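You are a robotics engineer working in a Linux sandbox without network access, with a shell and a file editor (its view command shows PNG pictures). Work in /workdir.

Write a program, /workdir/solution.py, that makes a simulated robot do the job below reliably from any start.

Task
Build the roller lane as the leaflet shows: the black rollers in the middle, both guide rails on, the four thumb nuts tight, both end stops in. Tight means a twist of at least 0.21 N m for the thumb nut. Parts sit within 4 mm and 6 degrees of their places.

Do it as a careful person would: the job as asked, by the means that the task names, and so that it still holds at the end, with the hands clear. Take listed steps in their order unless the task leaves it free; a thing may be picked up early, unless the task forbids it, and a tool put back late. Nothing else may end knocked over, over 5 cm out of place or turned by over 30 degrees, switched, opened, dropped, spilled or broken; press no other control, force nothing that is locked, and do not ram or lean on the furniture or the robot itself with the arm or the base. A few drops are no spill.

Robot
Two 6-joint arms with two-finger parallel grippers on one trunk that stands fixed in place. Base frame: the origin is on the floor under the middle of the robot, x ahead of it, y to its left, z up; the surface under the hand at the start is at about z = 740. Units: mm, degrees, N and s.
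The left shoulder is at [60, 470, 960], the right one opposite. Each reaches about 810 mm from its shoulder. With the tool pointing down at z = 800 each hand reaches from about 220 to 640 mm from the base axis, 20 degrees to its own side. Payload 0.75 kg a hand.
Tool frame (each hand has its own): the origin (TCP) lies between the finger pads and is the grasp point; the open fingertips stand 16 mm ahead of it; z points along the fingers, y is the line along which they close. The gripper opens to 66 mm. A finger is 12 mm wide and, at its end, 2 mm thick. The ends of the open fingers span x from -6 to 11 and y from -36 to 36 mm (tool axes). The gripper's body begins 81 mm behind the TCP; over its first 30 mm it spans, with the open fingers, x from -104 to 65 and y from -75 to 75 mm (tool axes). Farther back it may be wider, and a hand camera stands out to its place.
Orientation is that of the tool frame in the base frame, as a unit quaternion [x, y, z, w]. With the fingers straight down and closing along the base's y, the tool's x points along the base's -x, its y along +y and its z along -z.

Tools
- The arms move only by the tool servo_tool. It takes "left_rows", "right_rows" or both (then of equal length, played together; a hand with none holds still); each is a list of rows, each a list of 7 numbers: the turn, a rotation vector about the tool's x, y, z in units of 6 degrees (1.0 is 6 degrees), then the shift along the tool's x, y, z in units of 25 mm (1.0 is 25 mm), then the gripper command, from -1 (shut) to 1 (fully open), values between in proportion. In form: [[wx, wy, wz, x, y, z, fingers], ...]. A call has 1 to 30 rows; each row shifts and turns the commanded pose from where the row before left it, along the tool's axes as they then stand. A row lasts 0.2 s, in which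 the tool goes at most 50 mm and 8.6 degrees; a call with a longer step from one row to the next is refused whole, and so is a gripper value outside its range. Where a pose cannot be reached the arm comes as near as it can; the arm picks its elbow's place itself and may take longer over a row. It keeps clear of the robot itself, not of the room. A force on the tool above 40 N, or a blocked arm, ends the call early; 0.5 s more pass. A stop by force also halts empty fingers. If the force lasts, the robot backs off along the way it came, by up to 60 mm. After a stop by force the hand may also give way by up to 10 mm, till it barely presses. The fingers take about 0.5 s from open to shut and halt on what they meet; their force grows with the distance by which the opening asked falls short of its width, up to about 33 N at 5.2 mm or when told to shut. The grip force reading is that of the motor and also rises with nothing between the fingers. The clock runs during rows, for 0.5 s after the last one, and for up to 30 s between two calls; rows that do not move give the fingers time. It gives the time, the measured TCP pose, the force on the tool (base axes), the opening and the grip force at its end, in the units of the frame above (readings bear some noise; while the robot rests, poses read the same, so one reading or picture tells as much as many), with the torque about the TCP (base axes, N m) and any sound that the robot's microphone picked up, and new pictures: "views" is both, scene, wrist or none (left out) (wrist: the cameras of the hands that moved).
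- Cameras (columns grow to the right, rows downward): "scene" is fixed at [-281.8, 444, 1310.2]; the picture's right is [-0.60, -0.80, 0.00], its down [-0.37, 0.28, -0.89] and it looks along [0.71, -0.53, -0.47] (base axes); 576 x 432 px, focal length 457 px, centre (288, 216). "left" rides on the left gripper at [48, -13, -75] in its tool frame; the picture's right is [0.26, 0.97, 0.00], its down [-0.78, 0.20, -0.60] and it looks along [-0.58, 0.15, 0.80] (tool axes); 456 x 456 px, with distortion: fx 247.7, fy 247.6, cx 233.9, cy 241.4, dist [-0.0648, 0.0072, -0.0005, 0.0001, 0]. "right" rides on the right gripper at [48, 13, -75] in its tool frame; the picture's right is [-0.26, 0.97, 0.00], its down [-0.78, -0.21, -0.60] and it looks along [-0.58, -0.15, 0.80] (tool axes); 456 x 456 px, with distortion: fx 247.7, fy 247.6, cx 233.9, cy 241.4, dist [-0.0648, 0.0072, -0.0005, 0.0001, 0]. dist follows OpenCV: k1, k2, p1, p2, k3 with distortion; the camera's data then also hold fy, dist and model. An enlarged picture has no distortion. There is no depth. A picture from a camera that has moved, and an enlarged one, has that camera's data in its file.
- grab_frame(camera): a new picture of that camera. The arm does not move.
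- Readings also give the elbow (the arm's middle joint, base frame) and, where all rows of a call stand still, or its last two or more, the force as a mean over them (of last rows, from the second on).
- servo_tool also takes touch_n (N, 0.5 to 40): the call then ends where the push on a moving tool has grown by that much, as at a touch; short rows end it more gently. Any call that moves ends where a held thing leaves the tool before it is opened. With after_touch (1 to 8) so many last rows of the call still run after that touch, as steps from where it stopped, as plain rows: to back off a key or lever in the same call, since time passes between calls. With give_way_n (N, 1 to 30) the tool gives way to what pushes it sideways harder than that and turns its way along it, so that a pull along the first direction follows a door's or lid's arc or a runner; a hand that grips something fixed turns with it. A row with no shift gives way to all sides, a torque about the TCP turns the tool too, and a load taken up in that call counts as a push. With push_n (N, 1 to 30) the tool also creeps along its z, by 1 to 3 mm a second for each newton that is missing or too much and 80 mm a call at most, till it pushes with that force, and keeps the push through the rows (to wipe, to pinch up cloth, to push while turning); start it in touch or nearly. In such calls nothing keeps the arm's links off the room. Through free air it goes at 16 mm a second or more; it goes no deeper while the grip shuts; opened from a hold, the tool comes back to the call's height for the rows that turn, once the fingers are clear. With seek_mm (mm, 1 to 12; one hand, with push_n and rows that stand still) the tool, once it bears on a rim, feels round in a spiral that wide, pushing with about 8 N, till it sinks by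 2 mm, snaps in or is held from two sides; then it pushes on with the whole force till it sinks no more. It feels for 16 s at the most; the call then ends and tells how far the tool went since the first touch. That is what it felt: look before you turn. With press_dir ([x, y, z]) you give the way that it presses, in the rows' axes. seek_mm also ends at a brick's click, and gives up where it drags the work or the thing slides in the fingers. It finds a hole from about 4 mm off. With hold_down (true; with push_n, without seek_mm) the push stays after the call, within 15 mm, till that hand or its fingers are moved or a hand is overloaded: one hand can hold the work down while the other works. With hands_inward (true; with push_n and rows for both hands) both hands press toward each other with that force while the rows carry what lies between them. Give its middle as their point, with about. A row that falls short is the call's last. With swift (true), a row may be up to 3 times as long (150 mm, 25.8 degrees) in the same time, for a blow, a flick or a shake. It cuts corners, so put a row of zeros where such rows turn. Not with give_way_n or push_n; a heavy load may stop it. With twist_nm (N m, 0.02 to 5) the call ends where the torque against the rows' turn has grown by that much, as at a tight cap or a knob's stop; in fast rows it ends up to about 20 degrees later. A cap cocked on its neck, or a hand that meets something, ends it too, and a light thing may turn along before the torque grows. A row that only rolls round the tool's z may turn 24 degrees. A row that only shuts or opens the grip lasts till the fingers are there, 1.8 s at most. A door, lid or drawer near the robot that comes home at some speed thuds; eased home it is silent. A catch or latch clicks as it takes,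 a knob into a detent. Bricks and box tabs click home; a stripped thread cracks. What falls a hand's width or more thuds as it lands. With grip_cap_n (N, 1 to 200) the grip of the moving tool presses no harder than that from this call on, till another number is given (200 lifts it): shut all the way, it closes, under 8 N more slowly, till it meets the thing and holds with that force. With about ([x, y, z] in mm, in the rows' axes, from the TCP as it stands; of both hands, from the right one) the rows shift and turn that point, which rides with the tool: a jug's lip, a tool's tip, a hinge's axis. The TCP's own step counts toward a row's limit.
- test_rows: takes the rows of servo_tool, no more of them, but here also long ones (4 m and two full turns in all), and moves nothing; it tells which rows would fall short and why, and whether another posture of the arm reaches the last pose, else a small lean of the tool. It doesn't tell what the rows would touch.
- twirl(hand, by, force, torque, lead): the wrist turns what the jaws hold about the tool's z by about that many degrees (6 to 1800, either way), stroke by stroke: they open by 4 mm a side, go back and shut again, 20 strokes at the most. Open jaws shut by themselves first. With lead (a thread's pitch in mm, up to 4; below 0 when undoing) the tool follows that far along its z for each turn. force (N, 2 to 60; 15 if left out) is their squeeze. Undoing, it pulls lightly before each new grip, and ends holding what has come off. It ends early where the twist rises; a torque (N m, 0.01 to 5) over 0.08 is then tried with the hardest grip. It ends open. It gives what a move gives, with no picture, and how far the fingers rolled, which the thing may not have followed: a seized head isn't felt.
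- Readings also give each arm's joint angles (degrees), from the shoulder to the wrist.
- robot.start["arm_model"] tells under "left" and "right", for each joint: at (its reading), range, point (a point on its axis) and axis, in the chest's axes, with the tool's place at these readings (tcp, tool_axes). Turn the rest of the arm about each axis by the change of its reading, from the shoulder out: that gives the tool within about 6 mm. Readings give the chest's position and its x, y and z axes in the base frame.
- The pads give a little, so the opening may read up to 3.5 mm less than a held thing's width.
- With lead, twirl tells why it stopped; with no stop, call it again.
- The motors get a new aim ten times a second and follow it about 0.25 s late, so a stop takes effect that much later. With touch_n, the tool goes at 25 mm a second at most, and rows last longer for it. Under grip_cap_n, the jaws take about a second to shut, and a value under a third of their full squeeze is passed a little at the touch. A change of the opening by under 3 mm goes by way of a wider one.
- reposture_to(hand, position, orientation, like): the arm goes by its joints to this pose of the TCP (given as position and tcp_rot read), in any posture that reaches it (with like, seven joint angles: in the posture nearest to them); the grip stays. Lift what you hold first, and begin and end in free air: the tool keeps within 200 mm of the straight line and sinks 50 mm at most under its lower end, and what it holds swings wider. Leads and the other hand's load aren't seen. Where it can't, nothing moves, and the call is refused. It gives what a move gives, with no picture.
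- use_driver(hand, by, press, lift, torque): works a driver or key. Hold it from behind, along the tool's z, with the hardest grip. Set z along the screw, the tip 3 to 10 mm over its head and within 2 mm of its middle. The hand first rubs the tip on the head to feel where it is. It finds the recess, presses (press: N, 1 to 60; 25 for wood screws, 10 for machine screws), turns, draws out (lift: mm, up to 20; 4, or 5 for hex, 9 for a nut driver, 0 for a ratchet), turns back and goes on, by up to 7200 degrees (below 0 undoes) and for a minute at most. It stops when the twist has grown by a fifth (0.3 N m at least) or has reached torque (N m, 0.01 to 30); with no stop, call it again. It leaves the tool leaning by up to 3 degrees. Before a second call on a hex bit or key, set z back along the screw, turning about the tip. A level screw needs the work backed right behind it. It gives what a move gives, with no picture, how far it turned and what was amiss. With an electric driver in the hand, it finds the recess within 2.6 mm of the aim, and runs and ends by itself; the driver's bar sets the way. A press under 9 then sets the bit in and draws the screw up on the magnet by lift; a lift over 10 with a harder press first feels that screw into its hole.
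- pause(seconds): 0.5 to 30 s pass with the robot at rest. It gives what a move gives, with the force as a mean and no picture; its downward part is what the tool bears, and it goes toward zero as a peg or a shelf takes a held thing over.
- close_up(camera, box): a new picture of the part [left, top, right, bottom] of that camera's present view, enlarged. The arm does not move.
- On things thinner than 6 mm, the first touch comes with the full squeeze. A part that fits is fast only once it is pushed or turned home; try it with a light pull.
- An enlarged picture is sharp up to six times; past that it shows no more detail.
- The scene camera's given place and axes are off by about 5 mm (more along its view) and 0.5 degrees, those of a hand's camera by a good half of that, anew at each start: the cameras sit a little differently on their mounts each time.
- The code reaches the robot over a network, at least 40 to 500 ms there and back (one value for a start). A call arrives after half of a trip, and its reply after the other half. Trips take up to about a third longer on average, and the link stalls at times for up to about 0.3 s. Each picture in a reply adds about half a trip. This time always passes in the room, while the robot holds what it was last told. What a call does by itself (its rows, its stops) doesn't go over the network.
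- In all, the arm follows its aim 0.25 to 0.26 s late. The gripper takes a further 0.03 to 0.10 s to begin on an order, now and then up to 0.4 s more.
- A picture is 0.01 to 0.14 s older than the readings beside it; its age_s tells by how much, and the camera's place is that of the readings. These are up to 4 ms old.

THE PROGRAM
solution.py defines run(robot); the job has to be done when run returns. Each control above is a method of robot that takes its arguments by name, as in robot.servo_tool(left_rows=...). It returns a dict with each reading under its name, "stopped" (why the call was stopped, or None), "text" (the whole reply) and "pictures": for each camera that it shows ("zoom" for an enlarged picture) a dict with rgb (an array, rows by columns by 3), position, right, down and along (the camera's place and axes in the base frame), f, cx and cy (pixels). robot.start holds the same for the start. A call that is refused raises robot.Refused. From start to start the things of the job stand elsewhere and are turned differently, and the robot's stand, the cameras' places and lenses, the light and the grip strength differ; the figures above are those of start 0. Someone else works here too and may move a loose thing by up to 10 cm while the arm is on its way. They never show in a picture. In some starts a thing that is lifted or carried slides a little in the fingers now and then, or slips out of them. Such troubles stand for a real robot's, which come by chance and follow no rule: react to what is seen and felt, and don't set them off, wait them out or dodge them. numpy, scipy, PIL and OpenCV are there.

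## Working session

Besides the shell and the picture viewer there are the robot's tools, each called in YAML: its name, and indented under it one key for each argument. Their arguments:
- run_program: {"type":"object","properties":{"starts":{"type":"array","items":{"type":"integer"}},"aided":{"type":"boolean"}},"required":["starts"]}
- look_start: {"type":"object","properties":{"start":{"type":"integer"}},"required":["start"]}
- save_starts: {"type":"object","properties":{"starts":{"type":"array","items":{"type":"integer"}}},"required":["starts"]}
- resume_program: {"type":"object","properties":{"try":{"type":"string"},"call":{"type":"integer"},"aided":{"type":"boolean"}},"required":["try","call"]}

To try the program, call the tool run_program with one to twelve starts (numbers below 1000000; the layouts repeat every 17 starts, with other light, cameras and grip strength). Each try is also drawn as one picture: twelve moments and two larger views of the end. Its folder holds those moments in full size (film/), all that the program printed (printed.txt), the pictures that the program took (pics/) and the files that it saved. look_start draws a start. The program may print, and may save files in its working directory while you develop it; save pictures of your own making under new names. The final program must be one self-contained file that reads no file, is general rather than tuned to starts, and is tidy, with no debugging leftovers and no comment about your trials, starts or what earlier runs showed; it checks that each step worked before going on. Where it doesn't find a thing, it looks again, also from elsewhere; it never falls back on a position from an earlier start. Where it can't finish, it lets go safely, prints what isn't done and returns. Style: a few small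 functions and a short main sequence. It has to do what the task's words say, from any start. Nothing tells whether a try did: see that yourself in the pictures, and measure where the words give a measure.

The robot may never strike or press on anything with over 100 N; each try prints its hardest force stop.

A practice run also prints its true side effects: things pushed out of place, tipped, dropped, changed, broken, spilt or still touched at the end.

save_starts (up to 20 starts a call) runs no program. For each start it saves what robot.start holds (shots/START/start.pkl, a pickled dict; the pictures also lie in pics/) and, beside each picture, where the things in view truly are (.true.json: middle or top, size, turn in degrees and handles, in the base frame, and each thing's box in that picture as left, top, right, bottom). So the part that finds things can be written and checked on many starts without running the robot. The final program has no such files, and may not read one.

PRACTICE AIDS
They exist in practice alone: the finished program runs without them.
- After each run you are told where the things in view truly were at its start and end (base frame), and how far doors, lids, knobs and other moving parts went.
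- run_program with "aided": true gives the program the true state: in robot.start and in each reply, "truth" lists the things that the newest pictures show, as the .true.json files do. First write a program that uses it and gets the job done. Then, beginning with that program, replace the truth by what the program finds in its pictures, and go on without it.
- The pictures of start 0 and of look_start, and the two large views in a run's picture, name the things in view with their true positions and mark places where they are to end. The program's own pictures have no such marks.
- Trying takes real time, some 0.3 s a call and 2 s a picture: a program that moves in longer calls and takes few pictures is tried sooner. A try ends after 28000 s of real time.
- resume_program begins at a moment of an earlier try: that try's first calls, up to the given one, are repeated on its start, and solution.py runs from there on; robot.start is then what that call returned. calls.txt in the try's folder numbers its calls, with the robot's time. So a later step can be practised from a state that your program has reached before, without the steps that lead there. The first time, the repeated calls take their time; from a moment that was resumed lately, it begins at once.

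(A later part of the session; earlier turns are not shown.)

View /workdir/runs/044_start607/film.png

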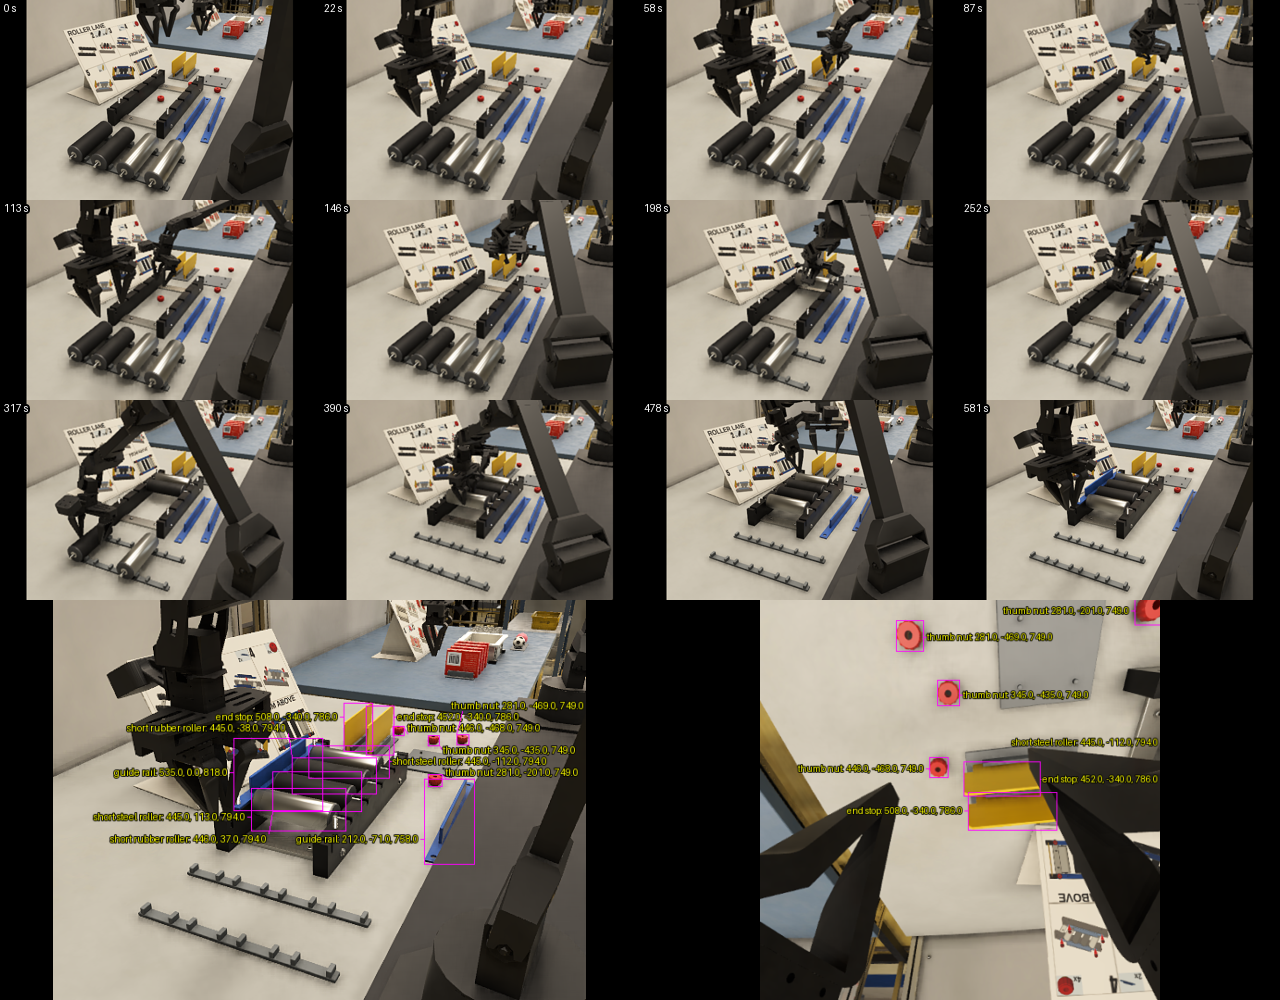

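```bash
cd /workdir; cat src/d_arm.py src/e_cell.py src/f_move.py
```

```text
# ---------------------------------------------------------------- the arms

OPEN, PAD, ROW_UNITS = 66.0, np.array([2.5, 0, 10]), np.repeat([25, 6], 3)


def as_rows(command, poses, width):
    """The rows that lead the commanded pose through some poses, and where they leave it."""
    rows = []
    for goal in poses:
        step = (to_twist(inv(command) @ goal) / ROW_UNITS).round(3)
        command = command @ from_twist(step * ROW_UNITS)
        rows.append(np.r_[step[3:], step[:3], np.clip(width / 33 - 1, -1, 1)].tolist())
    return rows, command


def camera_pose(data):
    u, _, v = np.linalg.svd(np.c_[data["right"], data["down"], data["along"]])
    return pose(data["position"], u @ v)


class Slack:
    """Learns from pictures how far a tool truly lies from where its motors read it."""

    # Joint zeros, sag, gear errors, the place of the frame, that of the fingers, and what drifts as the arm moves.
    SIGMA = np.r_[[1.0, 1.5, 2, 3, 3, 3], [.3] * 4, [.15] * 12, [15, 15, 4, .3, .3, 1.2], [.4, .3, .5, .15, .15, .15],
                  [.05, .05, .06, .12, .12, .12], [.25] * 3]
    DRIFT = slice(34, 43)

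    def __init__(self, shoulder):
        self.shoulder, self.at = shoulder, None
        self.mean, self.cov = np.zeros(len(self.SIGMA)), np.diag(self.SIGMA ** 2)

    def features(self, read):
        q = joints(self.shoulder, read)
        per_joint, p, back = jacobian(self.shoulder, q), read[:3, 3], read[:3, :3].T
        _, axes, points = links(self.shoulder, q)
        sag = (axes * cross(p - 110 * read[:3, 2] - points, -Z)).sum(1)[1:5] / [300, 200, 100, 100]
        base = np.block([[back, back @ np.radians(cross(np.eye(3), p - [500, 0, TABLE_Z])).T], [0 * back, back]])
        q = np.radians(q)
        return np.hstack([per_joint, per_joint[:, 1:5] * sag, per_joint * np.sin(q), per_joint * np.cos(q),
                          base, np.eye(6), per_joint, np.eye(6)[:, :3]])

    def moved(self, read):
        """Lets the local part of what was learnt fade with the way gone."""
        if self.at is not None:
            far, turned = gap(self.at, read)
            keep = np.ones(len(self.mean))
            keep[self.DRIFT] = np.exp(-far / 200 - turned / 50)
            self.mean = self.mean * keep
            self.cov = self.cov * np.outer(keep, keep) + np.diag((1 - keep ** 2) * self.SIGMA ** 2)
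        self.at = read

    def true(self, read):
        return read @ from_twist(self.features(read) @ self.mean)

    def read(self, true, rounds=3):
        read = true
        for _ in range(rounds):
            read = true @ inv(from_twist(self.features(read) @ self.mean))
        return read

    def doubt(self, read):
        f = self.features(read)
        return f @ self.cov @ f.T + spread(.15, .05)

    def learn(self, read, seen, seen_cov):
        f, doubt = self.features(read), self.doubt(read)
        gain = self.cov @ f.T @ np.linalg.inv(doubt)
        self.mean = self.mean + gain @ (to_twist(inv(read) @ seen) - f @ self.mean)
        self.cov = self.cov - gain @ (doubt - seen_cov) @ gain.T


class Arm:
    """One arm with its gripper and camera. Poses are true ones unless they are called read or command."""

    def __init__(self, cell, name):
        self.cell, self.name, self.side = cell, name, 1 if name == "left" else -1
        start = cell.robot.start
        self.shoulder = np.add(start["chest position"], start["arm_model"][name]["point"][1])
        self.slack = Slack(self.shoulder)
        self.tool, self.limbs = Body(PALM), Body()
        self.fingers = [Body(solids, parent=self.tool) for solids in FINGERS]
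        self.bodies = self.fingers + [self.tool, self.limbs]
        self.width, self.held, self.played = OPEN, None, 0
        self.note(start)
        self.command = self.read
        self.relax()
        self.camera = Body(local=inv(self.read) @ camera_pose(start["pictures"][name]), parent=self.tool,
                           cov=spread(2.5, 2, 3, .35, .35, .35))

    def note(self, reply):
        """Takes in the readings of a reply."""
        get = lambda key: reply[f"{self.name}_{key}"]
        self.read = pose(get("position"), Rotation.from_quat(get("tcp_rot")).as_matrix())
        self.posture, self.q = list(get("joint angles")), joints(self.shoulder, self.read)
        self.opening, self.torque = get("opening"), np.array(get("ft_torque"))
        self.cell.squeeze = max(self.cell.squeeze, get("finger_force"))
        self.force, self.torque, self.grip_force = np.array(get("wrist_force")), np.array(self.torque), get("finger_force")  #dbg
        self.slack.moved(self.read)
        self.tool.local, self.tool.cov = self.slack.true(self.read), self.slack.doubt(self.read)
        for side, finger in zip((-1, 1), self.fingers):
            finger.local = pose([0, side * self.opening / 2, 0])
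        self.limbs.solids = [Solid(*ends, "hand", sharp=False) for ends in limb_ends(self.shoulder, self.q)]

    @property
    def pose(self):
        return self.tool.local

    @property
    def other(self):
        return self.cell.right if self.side > 0 else self.cell.left

    @property
    def mass(self):
        return MASSES[self.held.kind] if self.held else 0.0

    def relax(self):
        """Aims at where the arm is, so that it pushes on nothing."""
        self.target, self.aim, self.way, self.trim = self.q, self.q, np.zeros(6), np.zeros(6)

    def anchor(self):
        """Sets the robot's commanded pose anew, at where the arm is."""
        self.relax()
        command = links(self.shoulder, self.q + lead(self.shoulder, self.q, 0, self.mass))[0]
        with suppress(Trouble):
            self.cell.call("reposture_to", hand=self.name, position=command[:3, 3].tolist(), like=self.posture,
                           orientation=Rotation.from_matrix(command[:3, :3]).as_quat().tolist())
            self.command, self.played = command, 0

    def angles(self, goal):
        return joints(self.shoulder, self.slack.read(goal))

    def rows(self, q, width):
        """The rows toward these joint angles, each joint led by as much as its friction holds it back."""
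        ahead = q + self.trim
        turning = np.abs(ahead - self.aim) > [.03, .2, .06, .06, .06, .06]
        self.way = np.where(turning, np.sign(ahead - self.aim), self.way)
        led = (ahead + lead(self.shoulder, q, self.way, self.mass)).clip(JOINT_LOW, JOINT_HIGH)
        start, command = self.command, links(self.shoulder, led)[0]
        far, turned = gap(start, command)
        n = int(max(far / 45, turned / 8.3)) + 1
        rows, self.command = as_rows(start, [blend(start, command, (k + 1) / n) for k in range(n)], width)
        self.aim, self.target, self.width, self.played = np.where(turning, ahead, self.aim), q, width, self.played + n
        return rows

    def can_follow(self, path):
        """Whether the robot finds a path within its reach and clear of itself."""
        poses = [links(self.shoulder, q)[0] for q in path[::-(len(path) // 30 + 1)][::-1]]
        rows = as_rows(self.command, poses, self.width)[0]
        return "fall short" not in self.cell.call("test_rows", **{f"{self.name}_rows": rows})["text"]

    def play(self, path, widths=None, **options):
        """Runs through joint angles. Tells whether it was stopped."""
        widths = np.broadcast_to(self.width if widths is None else widths, len(path))
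        rows = [row for q, width in zip(path, widths) for row in self.rows(q, float(width))]
        for k in range(0, len(rows), 30):
            reply = self.cell.call("servo_tool", **{f"{self.name}_rows": rows[k:k + 30]}, **options)
            if "the robot's body" in reply["text"]:
                self.cell.trunk.local = shifted(self.cell.trunk.local, 3 * (X + Z))
            if reply["stopped"] or "out of reach" in reply["text"]:
                for arm in self.cell.arms:
                    arm.command = arm.read
                    arm.anchor()
                return True
        return False

    def set_fingers(self, width, **options):
        return self.play([self.target] * 2, width, **options)

    @property
    def goal(self):
        """The pose that the arm was last sent to."""
        return self.slack.true(links(self.shoulder, self.target)[0])

    def line(self, goal, step=8.0):
        """Joint angles along a straight line to a pose."""
        start, end = links(self.shoulder, self.target)[0], self.slack.read(goal)
        far, turned = gap(start, end)
        n = int(max(far / step, 3 * turned / step)) + 1
        return [joints(self.shoulder, blend(start, end, (k + 1) / n)) for k in range(n)]

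    def room(self, read, mass, bearable):
        """How far a pose and a load leave the arm from each of its limits; from 1 on it is at ease."""
        q, far = joints(self.shoulder, read), np.linalg.norm(read[:3, 3] - HAND * read[:3, 2] - self.shoulder)
        return np.array([(602 - far) / 25, (far - 200) / 60, (69.6 - q[1]) / 5, (110 - abs(q[3])) / 60,
                         (q[4] - 12) / 20, (121 - q[4]) / 15, (168 - abs(q[5])) / 30, (125 - abs(q[0])) / 20,
                         (bearable - sum(burden(self.shoulder, q, mass))) / 2.2])

    def strain(self, goal, mass=0.0, bearable=HOLDS):
        """How near to its limits a pose and a load take the arm: 0 is easy, infinite is out of reach."""
        if np.linalg.norm(goal[:3, 3] - HAND * goal[:3, 2] - self.shoulder) > 635:
            return np.inf
        room = self.room(self.slack.read(goal, 1), mass, bearable)
        return np.inf if room.min() < 0 else ((1 - room).clip(0) ** 2).sum()

    def hull(self, goal, width=None, load=None):
        """The arm with the tool at a pose and a load in the fingers."""
        half = (self.width if width is None else width) / 2
        corners = [ends.reshape(-1, 3) for ends in limb_ends(self.shoulder, joints(self.shoulder, goal))]
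        corners += corners_of((PALM, goal), *zip(FINGERS, [goal @ pose(side * half * Y) for side in (-1, 1)]))
        return Hull(corners + (corners_of((load.solids, goal @ load.local)) if load else []))

    def clearance(self, goal, obstacles, width=None, load=None):
        """How far the arm, with the tool at a pose, is from touching anything."""
        distances = self.hull(goal, width, load).distances(obstacles, goal[:3, :3])
        return min(distances[:len(PALM) + 2].min() - 4, distances.min())

    def miss(self, goal, points):
        """How far some points that ride on the tool are from where the goal puts them."""
        return apply(goal, points) - apply(self.pose, points)

    def steps(self, points, shifts, tilt=(0, 0, 0), shoulder_cost=5.0):
        """Joint steps that shift points on the tool, with as little tilt and work for the sticky shoulder as may be."""
        j = jacobian(self.shoulder, self.q)
        rates = [self.pose[:3, :3] @ (j[:3] + np.radians(cross(j[3:].T, p)).T) for p in points]
        weight = np.tile([1, 1, .6], len(points)) / np.sqrt(len(points))
        a = np.vstack([np.vstack(rates) * weight[:, None], j[3:], np.diag([.7, shoulder_cost, .7, .5, .5, .3])])
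        return np.linalg.lstsq(a, np.r_[np.ravel(shifts) * weight, tilt, np.zeros(6)], rcond=None)[0]

    def correct(self, goal, points, gain=.7, play=0.0, **more):
        """Trims the command by a share of what these points miss their places by, beyond some play."""
        miss = self.miss(goal, points)
        miss *= (1 - play / np.linalg.norm(miss, axis=1, keepdims=True).clip(1e-6)).clip(0)
        self.trim = self.trim + gain * self.steps(points, miss, to_twist(inv(self.pose) @ goal)[3:], **more)

    def settle(self, goal, within=1.0, tries=8):
        """Corrects the command till the pads rest where the goal puts them, asking a little less with each try."""
        for k in range(tries):
            if np.linalg.norm(self.miss(goal, [PAD]) * [1, 1, .6]) < within + k / 5:
                return
            self.correct(goal, [PAD], .7 * .9 ** k, shoulder_cost=2.5)
            if self.play([self.angles(goal)]):
                return


# ---------------------------------------------------------------- the work place

class Cell:
    """The robot, and what it knows of the things on the table."""

    def __init__(self, robot):
        self.robot = robot
        self.frame = Body(frame_solids(), pose([520, 0, TABLE_Z]))
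        self.stands = Body(stand_solids(), parent=self.frame)
        self.bounds = Body(bound_solids(), parent=self.frame)
        self.beyond = Body(beyond_solids(), parent=self.frame)
        self.trunk = Body(trunk_solids(), pose(robot.start["chest position"]))
        self.parts, self.built, self.tight, self.losses = [], {}, set(), []
        self.setbacks, self.dice, self.squeeze = 0, np.random.default_rng(0), 20.0
        self.arms = self.left, self.right = Arm(self, "left"), Arm(self, "right")
        self.scene_camera = Body(local=camera_pose(robot.start["pictures"]["scene"]), cov=spread(20, 1))

    def call(self, tool, **arguments):
        try:
            reply = getattr(self.robot, tool)(**arguments)
        except self.robot.Refused as refusal:
            raise Trouble(f"{tool} was refused: {refusal}")
        if "left_position" in reply:
            for arm in self.arms:
                arm.note(reply)
        return reply

    @property
    def progress(self):
        return len(self.built) + len(self.tight)

    def whim(self):
        """A random cost, which makes the choices differ after repeated setbacks."""
        return self.dice.uniform(0, .5 * np.clip(self.setbacks - 1, 0, 3))

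    def add(self, kind, where, parent=None):
        self.parts.append(Body(SHAPES[kind], kind=kind))
        self.parts[-1].put(where, parent, spread(3, 3, 2, 2, 2, 2))
        return self.parts[-1]

    def forget(self, part):
        self.parts.remove(part)
        self.losses.append(apply(inv(self.frame.pose), part.position)[:2])
        self.built = {seat: p for seat, p in self.built.items() if p is not part}

    def on(self, parent):
        """The parts that ride on the frame or on a tool or, for None, lie loose."""
        return [p for p in self.parts if p.parent is parent]

    def missing(self):
        return [kind for kind, count in COUNTS.items() if sum(p.kind == kind for p in self.parts) < count]

    def bodies(self):
        return [self.frame, self.stands, self.beyond] + self.parts + self.left.bodies + self.right.bodies

    def obstacles(self, arm, skip=(), with_other=True):
        """What an arm must keep clear of."""
        things = [self.frame, self.stands, self.bounds, self.trunk] + self.parts + arm.other.bodies * with_other
        return Hull(corners_of(*((b.solids, b.pose) for b in things if b not in skip and not b.rides_on(arm.tool))))

    def picture(self, arm=None, around=None):
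        """A picture from a hand's camera or the scene camera, enlarged around some points if they are given."""
        name, camera = (arm.name, arm.camera) if arm else ("scene", self.scene_camera)
        if around is not None:
            whole = Picture(self.robot.start["pictures"][name], camera)
            pixels = whole.project(around)[0]
            zoom = np.clip((whole.size / (np.ptp(pixels, axis=0) + 24)).min(), 1, 6)
            half = whole.size / zoom / 2
            middle = np.clip((pixels.min(0) + pixels.max(0)) / 2, half, whole.size - half)
            if zoom > 1.15:
                corners = np.r_[middle - half, middle + half].round().astype(int).tolist()
                return Picture(self.call("close_up", camera=name, box=corners)["pictures"]["zoom"], camera)
        return Picture(self.call("grab_frame", camera=name)["pictures"][name], camera)

    def measure(self, pictures, parts=(), learn=True):
        """Fits these parts, and the hands and cameras that matter, to the pictures. Returns the matched edges."""
        arms = [a for a in self.arms if any(b.rides_on(a.tool) for b in [*(p.camera for p in pictures), *parts])]
        carriers = [a.tool for a in arms] + [self.scene_camera] * any(p.camera is self.scene_camera for p in pictures)
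        believed = [b.local for b in carriers]
        fingers = [finger for arm in arms for finger in arm.fingers if arm.held]
        wanted = [self.frame, self.stands, *parts, *self.on(self.frame), *fingers]
        edges, covs = fit(pictures, self.bodies(), wanted, [*carriers, *parts])
        shifts = [(part, lengthwise(edges, part)) for part in parts if part.kind != "nut"]
        if any(shift for _, shift in shifts):
            trace("   lengthwise", [(p.kind, s) for p, s in shifts])  #dbg
            for part, shift in shifts:
                part.local = part.local @ pose(shift * X)
            priors = believed + [p.local for p in parts]
            edges, covs = fit(pictures, self.bodies(), wanted, [*carriers, *parts], priors=priors)
        if learn and agreement(edges)[0] > .5:
            for arm, cov in zip(arms, covs):
                arm.slack.learn(arm.read, arm.pose, cov)
                arm.tool.cov = arm.slack.doubt(arm.read)
        else:
            for body, local in zip(carriers, believed):
                body.local = local
        return edges


# ---------------------------------------------------------------- finding a way

def grip(point, lean):
    """Tool pose on a part: the pads at this point of it, closing along its y, the fingers leaning toward its x."""
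    rotation = turn(Y, -lean) @ np.diag([-1.0, 1, -1])
    return pose(point - rotation @ PAD, rotation)


def way_out(tool):
    """The direction in which the fingers slide off a thing: as steeply as can be or, in free air, straight back."""
    return unit(Z - tool[:3, 1] * tool[2, 1]) if tool[2, 3] < TABLE_Z + 185 else -tool[:3, 2]


def raised(arm, tool, by):
    """A pose higher up, drawn toward the shoulder as far as the reach demands."""
    inward = unit((arm.shoulder - tool[:3, 3]) * [1, 1, 0])
    poses = (shifted(tool, by * Z + back * inward) for back in (0, 10, 25, 50, -25, -60))
    return next((p for p in poses if arm.strain(p) < np.inf), None)


def routes(arm, goal):
    """Ways to a pose as corners in the joints: straight, over what is in the way, and drawn toward the shoulder."""
    here, end = arm.goal, arm.angles(goal)
    for up, down in ((0, 0), (0, 40), (40, 0), (40, 40), (0, 90), (90, 0), (90, 40), (40, 90), (90, 90), (150, 150)):
        lifted = [raised(arm, tool, by) for tool, by in ((here, up), (goal, down)) if by]
        if all(tool is not None for tool in lifted):
            yield [arm.target] + [arm.angles(tool) for tool in lifted] + [end]
    dice = np.random.default_rng(0)
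    for _ in range(60):
        vias = [q + dice.normal([0, -18, 12, 0, 10, 0], [12, 14, 14, 10, 15, 15]) for q in (arm.target, end)]
        if all(arm.strain(arm.slack.true(links(arm.shoulder, q)[0])) < np.inf for q in vias):
            yield [arm.target, *vias, end]


def travel(arm, goal):
    """Takes an arm to a pose through free air."""
    if arm.played > 200:
        arm.anchor()
    obstacles, margin = arm.cell.obstacles(arm), 28 if arm.held and arm.held.kind == "rail" else 18
    room = lambda tool: arm.clearance(tool, obstacles, load=arm.held)
    ends = [(tool[:3, 3], room(tool)) for tool in (arm.goal, goal)]
    best = (-margin / 2, None)
    for corners in routes(arm, goal):
        path, worst = [q for a, b in zip(corners, corners[1:]) for q in sweep(arm.shoulder, a, b)], 0.0
        for tool in (arm.slack.true(links(arm.shoulder, q)[0]) for q in path):
            needed = min([margin] + [least - 3 + .15 * np.linalg.norm(tool[:3, 3] - p) for p, least in ends])
            worst = min(worst, room(tool) - needed)
            if worst < best[0]:
                break
        if worst > best[0] and arm.can_follow(path):
            best = (worst, path)
        if best[0] == 0:
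            break
    if best[1] is None:
        raise Trouble(f"no free way for the {arm.name} arm")
    arm.trim = np.zeros(6)
    if arm.play(best[1]):
        raise Trouble(f"the {arm.name} arm was stopped on its way")
    trace("travel", arm.name, len(best[1]), best[0], arm.q - arm.target)  #dbg


def park(arm):
    """Takes an arm to its own side, out of the other one's way."""
    goal = pose(arm.shoulder + [290, -arm.side * 40, 20], turn(Z, -arm.side * 8) @ np.diag([-1.0, 1, -1]))
    if max(gap(arm.goal, goal)) > 15:
        travel(arm, goal)


def look_at(arm, points, near=220.0, slope=40.0):
    """Takes a hand to where its camera has a free view of these points, at best from so near and so steeply."""
    cell, middle, options = arm.cell, np.mean(points, axis=0), []
    for azimuth in range(0, 360, 20):
        for steep in (22, 35, 50, 65, 80):
            rotation = turn(Z, azimuth) @ turn(Y, steep - 70) @ np.diag([-1.0, 1, -1])
            sight = rotation @ turn(Y, -20) @ Z
            for far in near * np.array([.8, 1, 1.3, 1.7, 2.2]):
                tool = pose(middle - far * sight - rotation @ arm.camera.local[:3, 3], rotation)
                options.append((abs(np.log(far / near)) * 1.5 + abs(steep - slope) / 60 + cell.whim(), tool))
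    options.sort(key=lambda o: o[0])
    obstacles = cell.obstacles(arm)
    sight = [b for b in cell.bodies() if not b.rides_on(arm.tool) and b is not arm.limbs]
    best = (np.inf, None)
    for cost, tool in options:
        if cost > best[0]:
            break
        q = joints(arm.shoulder, tool)
        awkward = np.maximum([abs(q[0]) - 60, q[2] - 125, abs(q[5]) - 110], 0) / [20, 20, 80]
        cost += arm.strain(tool) + awkward.sum()
        if cost < best[0]:
            eye = (tool @ arm.camera.local)[:3, 3]
            hidden = cast(sight, eye, unit(points - eye))[0] < np.linalg.norm(points - eye, axis=1) - 3
            cost += 4 * hidden.mean()
            if cost < best[0] and arm.clearance(tool, obstacles, load=arm.held) > 35:
                best = (cost, tool)
    if best[1] is None:
        raise Trouble(f"the {arm.name} camera finds no place to look from")
    travel(arm, best[1])
```

```bash
cd /workdir; cat src/h_hand.py src/k_main.py
```

```text
# ---------------------------------------------------------------- grips and seats

def spun(axis, angles, cost=0.0, about=(0, 0, 0)):
    """Turns of a part about an axis through a point, each with what it costs."""
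    return [(cost * abs(a), pose(about) @ pose(rotation=turn(axis, a)) @ pose(np.negative(about))) for a in angles]


def combined(first, second):
    return [(a + b, s @ t) for a, s in first for b, t in second]


def grips_along(places, height, leans, far, steep):
    grips = [((x / far) ** 2 + (lean / steep) ** 2, grip([x, 0, height], lean)) for x in places for lean in leans]
    return sorted(grips, key=lambda g: g[0])


class Kind:
    """How one kind of part is handled.

    It has its widths along y and z, its grips, the turns that leave it the same, the points that must fit, the shifts
    and turns that its seat leaves free, the turns by which a grip may be off, and odd grips for one fallen over.
    """

    def __init__(self, widths, grips, turns, points, play, rocking=((0.0, pose()),), odd_grips=()):
        self.widths, self.grips, self.turns, self.play = widths, grips, turns, np.array(play)
        self.points, self.picks, self.odd_grips = np.array(points, float), combined(turns, rocking), list(odd_grips)

    def jaws(self, hold=SAME):
        """The part's width between the fingers in a grip, and how far they open to go round it."""
        width = self.widths[int(abs(hold[2, 1]) > .7)]
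        return width, np.clip(width + 13, 22, OPEN) if width < 40 else OPEN


# The load (kg) times its lever (mm) that the pads keep from turning, for each newton of squeeze.
LEVERAGE = .5
FLIPS = spun(Z, (0, 180))
ROLLER = Kind((2 * ROLLER_RADIUS,) * 2, grips_along((0, -15, -30), 0, (-15, 0, 12, 24, 36, 45), 25, 40),
              combined(FLIPS, spun(X, range(-48, 49, 8), 1 / 60)), [(-BAR_X, 0, 0), (BAR_X, 0, 0)], (1, 0, 0, 0, 0, 0))
FIN_GRIPS = grips_along((0, -30, 30, -55, -65, -75, -83, -90, -99), 26, (-25, -12, 0, 15, 30, 40, 48), 60, 60)
FOOT_GRIPS = combined([(0, pose(2 * Z, turn(X, 90)))], grips_along((0, -30, 30, -60), 11, (-25, 0, 20, 40), 60, 60))
RAIL = Kind((5, RAIL_FOOT), FIN_GRIPS, FLIPS, [(-STUD_Y, 0, 0), (STUD_Y, 0, 0)], (1, 1, 0, 0, 0, 1),
            spun(X, (0, 7, -7, 14, -14), .12, (0, 0, 26)), FOOT_GRIPS)
RIM_GRIPS = [(0, grip([x, 0, z], lean + more))
             for x, z, lean in ((-72, 54, 90), (72, 54, -90), (-50, 16, 180), (50, 16, 180))
             for more in (0, 22, -22, 45, -45)]
EAR_GRIPS = [(up / 2 + abs(lean) / 20, pose(54 * Z, turn(X, 90)) @ grip([x, 0, up], lean))
             for x in (-81.5, 81.5) for up, lean in ((3, 0), (4, 20), (4, -20), (6.2, 0), (7, 10), (7, -10))]
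STOP = Kind((4, STOP_TOP - 25.5), grips_along((0, -30, 30, -60), 66, (-15, 0, 15, 30, 45), 70, 60), FLIPS,
            [(-80, 0, 25), (80, 0, 25)], (1, 1, 0, 1, 0, 0), spun(X, (0, 3, -3, 6, -6), .3, (0, 0, 66)),
            RIM_GRIPS + EAR_GRIPS)
KNURL_GRIPS = [((lean / (60 if lean > 0 else 14)) ** 2, grip([0, 0, 12 + abs(lean) / 14], lean))
               for lean in (0, 15, 25, 35, 42, 48, 54, -22)]
TIPPED = [(cost + 2.5, shifted(t, 10 * abs(t[2, 1]) * Z)) for cost, t in spun(X, (10, -10, 19, -19), .05, (0, 0, 12))]
NUT = Kind((2 * NUT_RADIUS,) * 2, KNURL_GRIPS, spun(Z, range(0, 360, 6)), [(0, 0, 0)], (0, 0, 1, 0, 0, 0),
           [(0, SAME)] + TIPPED,
           [((12 - z) / 10, grip([0, 0, z], lean)) for lean in range(60, 301, 15) for z in (12, 9)])
KINDS = {"steel": ROLLER, "black": ROLLER, "rail": RAIL, "stop": STOP, "nut": NUT}


class Seat:
    """A place for a part, in lane axes, with the heights at which the part hovers, meets the rim and is in."""

    def __init__(self, name, kind, local, rim=0.0, hover=22.0, depth=1.0, turns=None, grips=None, giver=None):
        self.name, self.kind, self.local, self.rim, self.hover, self.depth = name, kind, local, rim, hover, depth
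        self.turns, self.grips, self.giver = turns or KINDS[kind].turns, grips or KINDS[kind].grips, giver


def rail_turns():
    """A rail also goes over its studs while it is rolled onto one edge of its foot."""
    rolled = spun(X, [0] + [s * a for a in (5, 9, *range(12, 37, 2)) for s in (1, -1)], 1 / 7, (0, 0, RAIL_FOOT / 2))
    return combined(FLIPS, [(cost ** 2, shifted(t, 12 * abs(t[2, 1]) * Z)) for cost, t in rolled])


ROLLER_SEATS = [Seat(f"{kind} roller {k + 1}", kind, pose([0, NOTCHES[k], AXLE_Z]), 10, 42)
                for k, kind in enumerate(("steel", "black", "black", "steel"))]
RAIL_SEATS = [Seat(f"{row} guide rail", "rail", pose([x, 0, BAR_TOP], ALONG), 21, 40, turns=rail_turns())
              for row, x in (("far", BAR_X), ("near", -BAR_X))]
NUT_SEATS = [Seat(f"{row} {side} thumb nut", "nut", pose([x, y, BAR_TOP + RAIL_FOOT]), 16.5, 32, 9.5)
             for side, y in (("right", -STUD_Y), ("left", STUD_Y)) for row, x in (("far", BAR_X), ("near", -BAR_X))]
STOP_SEATS = [Seat(f"{side} end stop", "stop", pose([0, y, STOP_Z]), 48, 62)
              for side, y in (("left", SLOT_Y), ("right", -SLOT_Y))]
SEATS = ROLLER_SEATS + RAIL_SEATS + NUT_SEATS + STOP_SEATS


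def free_stands(cell, kind):
    """The empty places in the holder for an end stop, and in the rack and the notches for a roller."""
    seats = [Seat("holder", kind, place, 16, 32) for place in HOLDER if kind == "stop"]
    if KINDS[kind] is ROLLER:
        seats += [Seat("notch", kind, seat.local, seat.rim, seat.hover) for seat in ROLLER_SEATS]
        seats += [Seat("rack", kind, place, 6, 35) for place in RACK]
    lying = cell.on(None) + cell.on(cell.frame)
    return [seat for seat in seats if all(gap(cell.frame.pose @ seat.local, p.pose)[0] > 30 for p in lying)]


def spare_seats(cell, part):
    """Free places in which a part can be left for a while."""
    kind, frame = part.kind, cell.frame.pose
    if kind not in ("nut", "rail"):
        return free_stands(cell, kind)
    places = [pose([x, y, 0], ALONG) for x in (-210, -165, -80, 0, 60) for y in range(-468, 469, 52)
              if x < -150 or abs(y) > 200]
    others = Hull(corners_of(*((b.solids, b.pose) for b in [cell.frame, cell.stands] + cell.parts if b is not part)))
    rooms = [Hull(corners_of((SHAPES[kind], frame @ place))).distances(others, frame[:3, :3]).min() for place in places]
    turns = combined([(up / 2, pose(up * Z)) for up in (0, 5)], KINDS[kind].turns)
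    return [Seat("table", kind, place, turns=[(cost + max(45 - room, 0) / 20, t) for cost, t in turns])
            for place, room in zip(places, rooms) if room > 18]


def near_edge(x):
    """The cost of handing a part over so near the table's edge that it could fall to the floor."""
    return max(TABLE_EDGE + 90 - x, 0) / 60


def meetings(cell, part):
    """Where a hand can hold out a roller or an end stop by one end, for the other hand to take."""
    if part.kind in ("nut", "rail"):
        return []
    height, places = (66, (-30, -60)) if part.kind == "stop" else (0, (-15, -30))
    grips = grips_along(places, height, (36, 45), 50, 100)
    middle = apply(inv(cell.frame.pose), cell.left.shoulder / 2 + cell.right.shoulder / 2)
    seats = []
    for x in middle[0] + np.array([265, 320, 375]):
        turns = [(cost + near_edge(x), t) for cost, t in spun(X, (0, 15, -15), .02, height * Z)]
        seats += [Seat("hand", part.kind, pose([x, middle[1], 165 - height], turn(Z, -90 * arm.side)),
                       hover=0, turns=turns, grips=grips, giver=arm) for arm in cell.arms if not arm.other.held]
    return seats if all(gap(cell.frame.pose @ s.local, part.pose)[0] > 35 for s in seats) else []


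# ---------------------------------------------------------------- choosing a move

class Move:
    """An arm takes a part with a grip and sets it in a seat; first and last are the part's turns at both ends."""

    def __init__(self, cost=np.inf, arm=None, part=None, seat=None, hold=None, first=None, last=None):
        self.cost, self.arm, self.part, self.seat = cost, arm, part, seat
        self.hold, self.first, self.last = hold, first, last

    def __lt__(self, other):
        return self.cost < other.cost


def easiest(arm, hold, where, turns, rise, obstacles, width, limit, *load):
    """Among the turns of a part at a place, the one in which the arm holds it best, and its cost."""
    options = []
    for cost, t in turns:
        tool = where @ t @ hold
        if cost < limit:
            cost += arm.strain(tool, *load)
        if cost < limit:
            options.append((cost + arm.strain(shifted(tool, rise * Z), *load) / 2, len(options), t, tool))
    for cost, _, t, tool in sorted(o for o in options if o[0] < limit):
        room = min(arm.clearance(shifted(tool, up * way_out(tool)), obstacles, width) for up in (0, 15))
        if room > 1.5:
            return cost + max(5 - room, 0) / 4, t
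    return np.inf, None


def firm(cell, part, grips):
    """Those grips in which a part does not swing down."""
    lever = LEVERAGE * cell.squeeze / MASSES[part.kind]
    return [(cost, hold) for cost, hold in grips if abs(apply(hold, PAD)[0]) < lever]


def choose(arm, part, seat, source=None, limit=np.inf):
    """The cheapest way for an arm to bring a part, from where it is or from a source, into a seat."""
    cell, kind, mass, best = arm.cell, KINDS[part.kind], MASSES[part.kind], Move(limit)
    held = arm.held is part and source is None
    at_seat = cell.obstacles(arm, [part], with_other=False)
    at_source = cell.obstacles(arm, [part], with_other=arm.other.held is part and source is None)
    for cost, hold in [(0.0, inv(part.local))] if held else firm(cell, part, seat.grips):
        cost += cell.whim()
        more, last = easiest(arm, hold, cell.frame.pose @ seat.local, seat.turns, seat.hover, at_seat,
                             kind.jaws(hold)[0] + 10, best.cost - cost, mass)
        cost, first = cost + more, None
        if not held and cost < best.cost:
            more, first = easiest(arm, hold, part.pose if source is None else source, kind.picks, 35, at_source,
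                                  kind.jaws(hold)[1], best.cost - cost, mass, LIFTS)
            cost += more
        best = min(best, Move(cost, arm, part, seat, hold, first, last))
    return best if best.arm else Move()


def cheapest(cell, parts, seat, limit=np.inf):
    best = Move(limit)
    for part in parts:
        for arm in cell.arms:
            if arm.held in (None, part) and seat.giver in (None, arm):
                best = min(best, choose(arm, part, seat, limit=best.cost))
    return best if best.arm else Move()


def any_grips(cell, part):
    """The moves, as yet without a seat, by which a hand gets hold of a part at all."""
    kind, mass = KINDS[part.kind], MASSES[part.kind]
    for arm in cell.arms:
        if arm.held is part:
            yield Move(0, arm, part, hold=inv(part.local))
        elif not arm.held:
            obstacles = cell.obstacles(arm, [part], with_other=arm.other.held is part)
            for cost, hold in firm(cell, part, kind.grips + kind.odd_grips):
                wide = kind.jaws(hold)[1]
                more, first = easiest(arm, hold, part.pose, kind.picks, 35, obstacles, wide, 6, mass, LIFTS)
                if first is not None:
                    yield Move(cost + more, arm, part, hold=hold, first=first)


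def room_between(arm, kind, where, hold, other_hold):
    """How near a hand comes to the other one, which holds a part, while it closes on that part or leaves it."""
    tool, (shut, wide) = where @ hold, kind.jaws(hold)
    other = arm.other.hull(where @ other_hold, kind.jaws(other_hold)[0])
    return min(arm.clearance(shifted(tool, back * way_out(tool)), other, width)
               for back, width in ((0, shut), (0, wide), (15, wide), (35, wide)))


def regrip(cell, part):
    """A move that takes a part with any grip, and holds it out for the other hand to take with a usual one."""
    kind, mass, dice, picks, options = KINDS[part.kind], MASSES[part.kind], cell.dice, list(any_grips(cell, part)), []
    picks = [pick for pick in picks if pick.arm.held is not part] or picks
    seconds = combined(kind.turns, firm(cell, part, kind.grips)[:12])
    middle = (cell.left.shoulder + cell.right.shoulder) / 2
    for rotation in Rotation.random(30000 if picks else 0, 0).as_matrix():
        pick, (cost, second) = picks[dice.integers(len(picks))], seconds[dice.integers(len(seconds))]
        at = [middle[0] + dice.uniform(270, 400), middle[1] + dice.uniform(-70, 70), TABLE_Z + 240]
        where = pose(at - rotation @ (pick.hold + second)[:3, 3] / 2, rotation)
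        tools = where @ pick.hold, where @ second
        if max(tool[2, 2] for tool in tools) < 0 and all(tool[2, 3] > TABLE_Z + 195 for tool in tools):
            cost += pick.cost + pick.arm.strain(tools[0], mass) + near_edge(apply(inv(cell.frame.pose), at)[0])
            if cost < np.inf:
                approach = [shifted(tools[1], back * way_out(tools[1])) for back in (0, 50)]
                cost += sum(pick.arm.other.strain(tool, mass, LIFTS) for tool in approach)
                options.append((cost, len(options), pick, where, second))
    for cost, _, pick, where, second in sorted(o for o in options if o[0] < np.inf):
        hands = (pick.arm, pick.hold, second), (pick.arm.other, second, pick.hold)
        if all(room_between(arm, kind, where, *both) > 3 for arm, *both in hands):
            seat = Seat("hand", part.kind, inv(cell.frame.pose) @ where, hover=0)
            return Move(cost, pick.arm, part, seat, pick.hold, pick.first, SAME)
    return Move()


def plan(cell, seat, first=()):
    """The next move toward filling a seat: into it, or to a place where the part can be taken anew."""
    parts = [p for p in cell.parts if p.kind == seat.kind and p not in cell.built.values()]
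    parts = [p for p in parts if p in (cell.left.held, cell.right.held)] or first or parts
    if not parts:
        raise Trouble(f"no part is known for the {seat.name}")
    best = cheapest(cell, parts, seat)
    for detour, stages in ((1.5, meetings), (2.5, spare_seats)):
        onward = [(choose(arm, parts[0], seat, cell.frame.pose @ stage.local, best.cost - detour), stage)
                  for stage in stages(cell, parts[0]) for arm in cell.arms
                  if arm is not stage.giver and best.cost > detour]
        for later, stage in sorted((o for o in onward if o[0].arm), key=lambda o: o[0].cost):
            move = cheapest(cell, parts, stage, best.cost - detour - later.cost)
            move.cost += detour + later.cost
            best = min(best, move)
    best = best if best.arm else min(regrip(cell, part) for part in parts)
    if best.arm is None:
        raise Trouble(f"no hand can bring a part to the place of the {seat.name}")
    return best


# ---------------------------------------------------------------- the job

def recover(cell):
    """Draws the hands away from the work, and finds again what was lost."""
    for arm in cell.arms:
        if arm.held and not holds(arm):
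            cell.forget(arm.held)
            arm.held = None
        if arm.clearance(arm.pose, cell.obstacles(arm), load=arm.held) < 12:
            if arm.held:
                arm.play(arm.line(shifted(arm.pose, 40 * Z), 5))
            else:
                let_go(arm)
    if cell.missing():
        with suppress(Trouble):
            survey(cell)
        claim(cell)


def insist(cell, step, *arguments):
    """Does a step, recovering and trying again for as long as that gets the job on."""
    cell.setbacks, most = 0, cell.progress
    while True:
        try:
            if cell.setbacks:
                recover(cell)
            return step(cell, *arguments)
        except Trouble as trouble:
            trace("TROUBLE", trouble, "call", cell.n)  #dbg
            cell.setbacks, most = 1 + cell.setbacks * (cell.progress <= most), max(most, cell.progress)
            if cell.setbacks > 7:
                raise


def empty_hands(cell, but=None):
    """Puts down what the hands hold, but for one kind of part."""
    for arm in cell.arms:
        if arm.held and arm.held.kind != but:
            put_aside(cell, arm.held)


def in_the_way(cell, seat):
    """The loose parts that lie in a seat or, for a roller's seat, anywhere between the bars and their ends."""
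    inside = [box((-60, 60), (-220, 220), (0, 30), "table")] * (seat in ROLLER_SEATS)
    room = Hull(corners_of((SHAPES[seat.kind], cell.frame.pose @ seat.local), (inside, cell.frame.pose)))
    return [p for p in cell.on(None) if Hull(corners_of((p.solids, p.pose))).distances(room, p.pose[:3, :3]).min() < 0]


def fill(cell, seat):
    """Brings a part into a seat, in as many moves as that takes."""
    for _ in range(8):
        if seat in cell.built:
            return
        blocking = in_the_way(cell, seat)
        empty_hands(cell, but=None if blocking else seat.kind)
        fitting = [p for p in blocking if p.kind == seat.kind][:1]
        if len(blocking) > len(fitting):
            put_aside(cell, next(p for p in blocking if p not in fitting))
        else:
            carry_out(plan(cell, seat, fitting))
    raise Trouble(f"the {seat.name} does not get to its place")


def review(cell, seats):
    """Looks from above whether the parts of a step all still sit in their seats."""
    for arm in cell.arms:
        look_at(arm, apply(cell.frame.pose, [[0, arm.side * 120, BAR_TOP]]), 300, 55)
    confirm(cell, [cell.picture(arm) for arm in cell.arms], [cell.built[seat] for seat in seats])
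    for seat in seats:
        trace("REVIEW", seat.name, seat in cell.built and [misfit(cell.built[seat], cell.frame.pose @ seat.local, seat), agreement(cell.edges, cell.built[seat])])  #dbg
        if seat in cell.built and not sits(cell.built[seat], cell.frame.pose @ seat.local, seat, doubt=2):
            cell.forget(cell.built[seat])
    claim(cell)
    if any(seat not in cell.built for seat in seats):
        raise Trouble(f"a {seats[0].kind} has left its place")


def complete(cell, seats):
    """Does one step of the leaflet."""
    for seat in seats:
        fill(cell, seat)
        if seat in NUT_SEATS and seat not in cell.tight:
            tighten(cell, seat)
    if seats is not NUT_SEATS:
        review(cell, seats)


def withdraw(cell):
    """Puts down what the hands still hold, and takes them clear."""
    empty_hands(cell)
    for arm in cell.arms:
        park(arm)


def build(cell):
    find_station(cell)
    sort_rollers(cell)
    insist(cell, survey)
    for seats in (ROLLER_SEATS, RAIL_SEATS, NUT_SEATS, STOP_SEATS):
        insist(cell, complete, seats)


def run(robot):
    cell = Cell(robot)
    for stage in (build, lambda cell: insist(cell, withdraw)):
        try:
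            stage(cell)
        except Trouble as trouble:
            print("Stopped:", trouble)
    undone = [seat.name for seat in SEATS if seat not in cell.built or (seat in NUT_SEATS and seat not in cell.tight)]
    print("Not done: " + ", ".join(undone) if undone else "The roller lane is built.")
```

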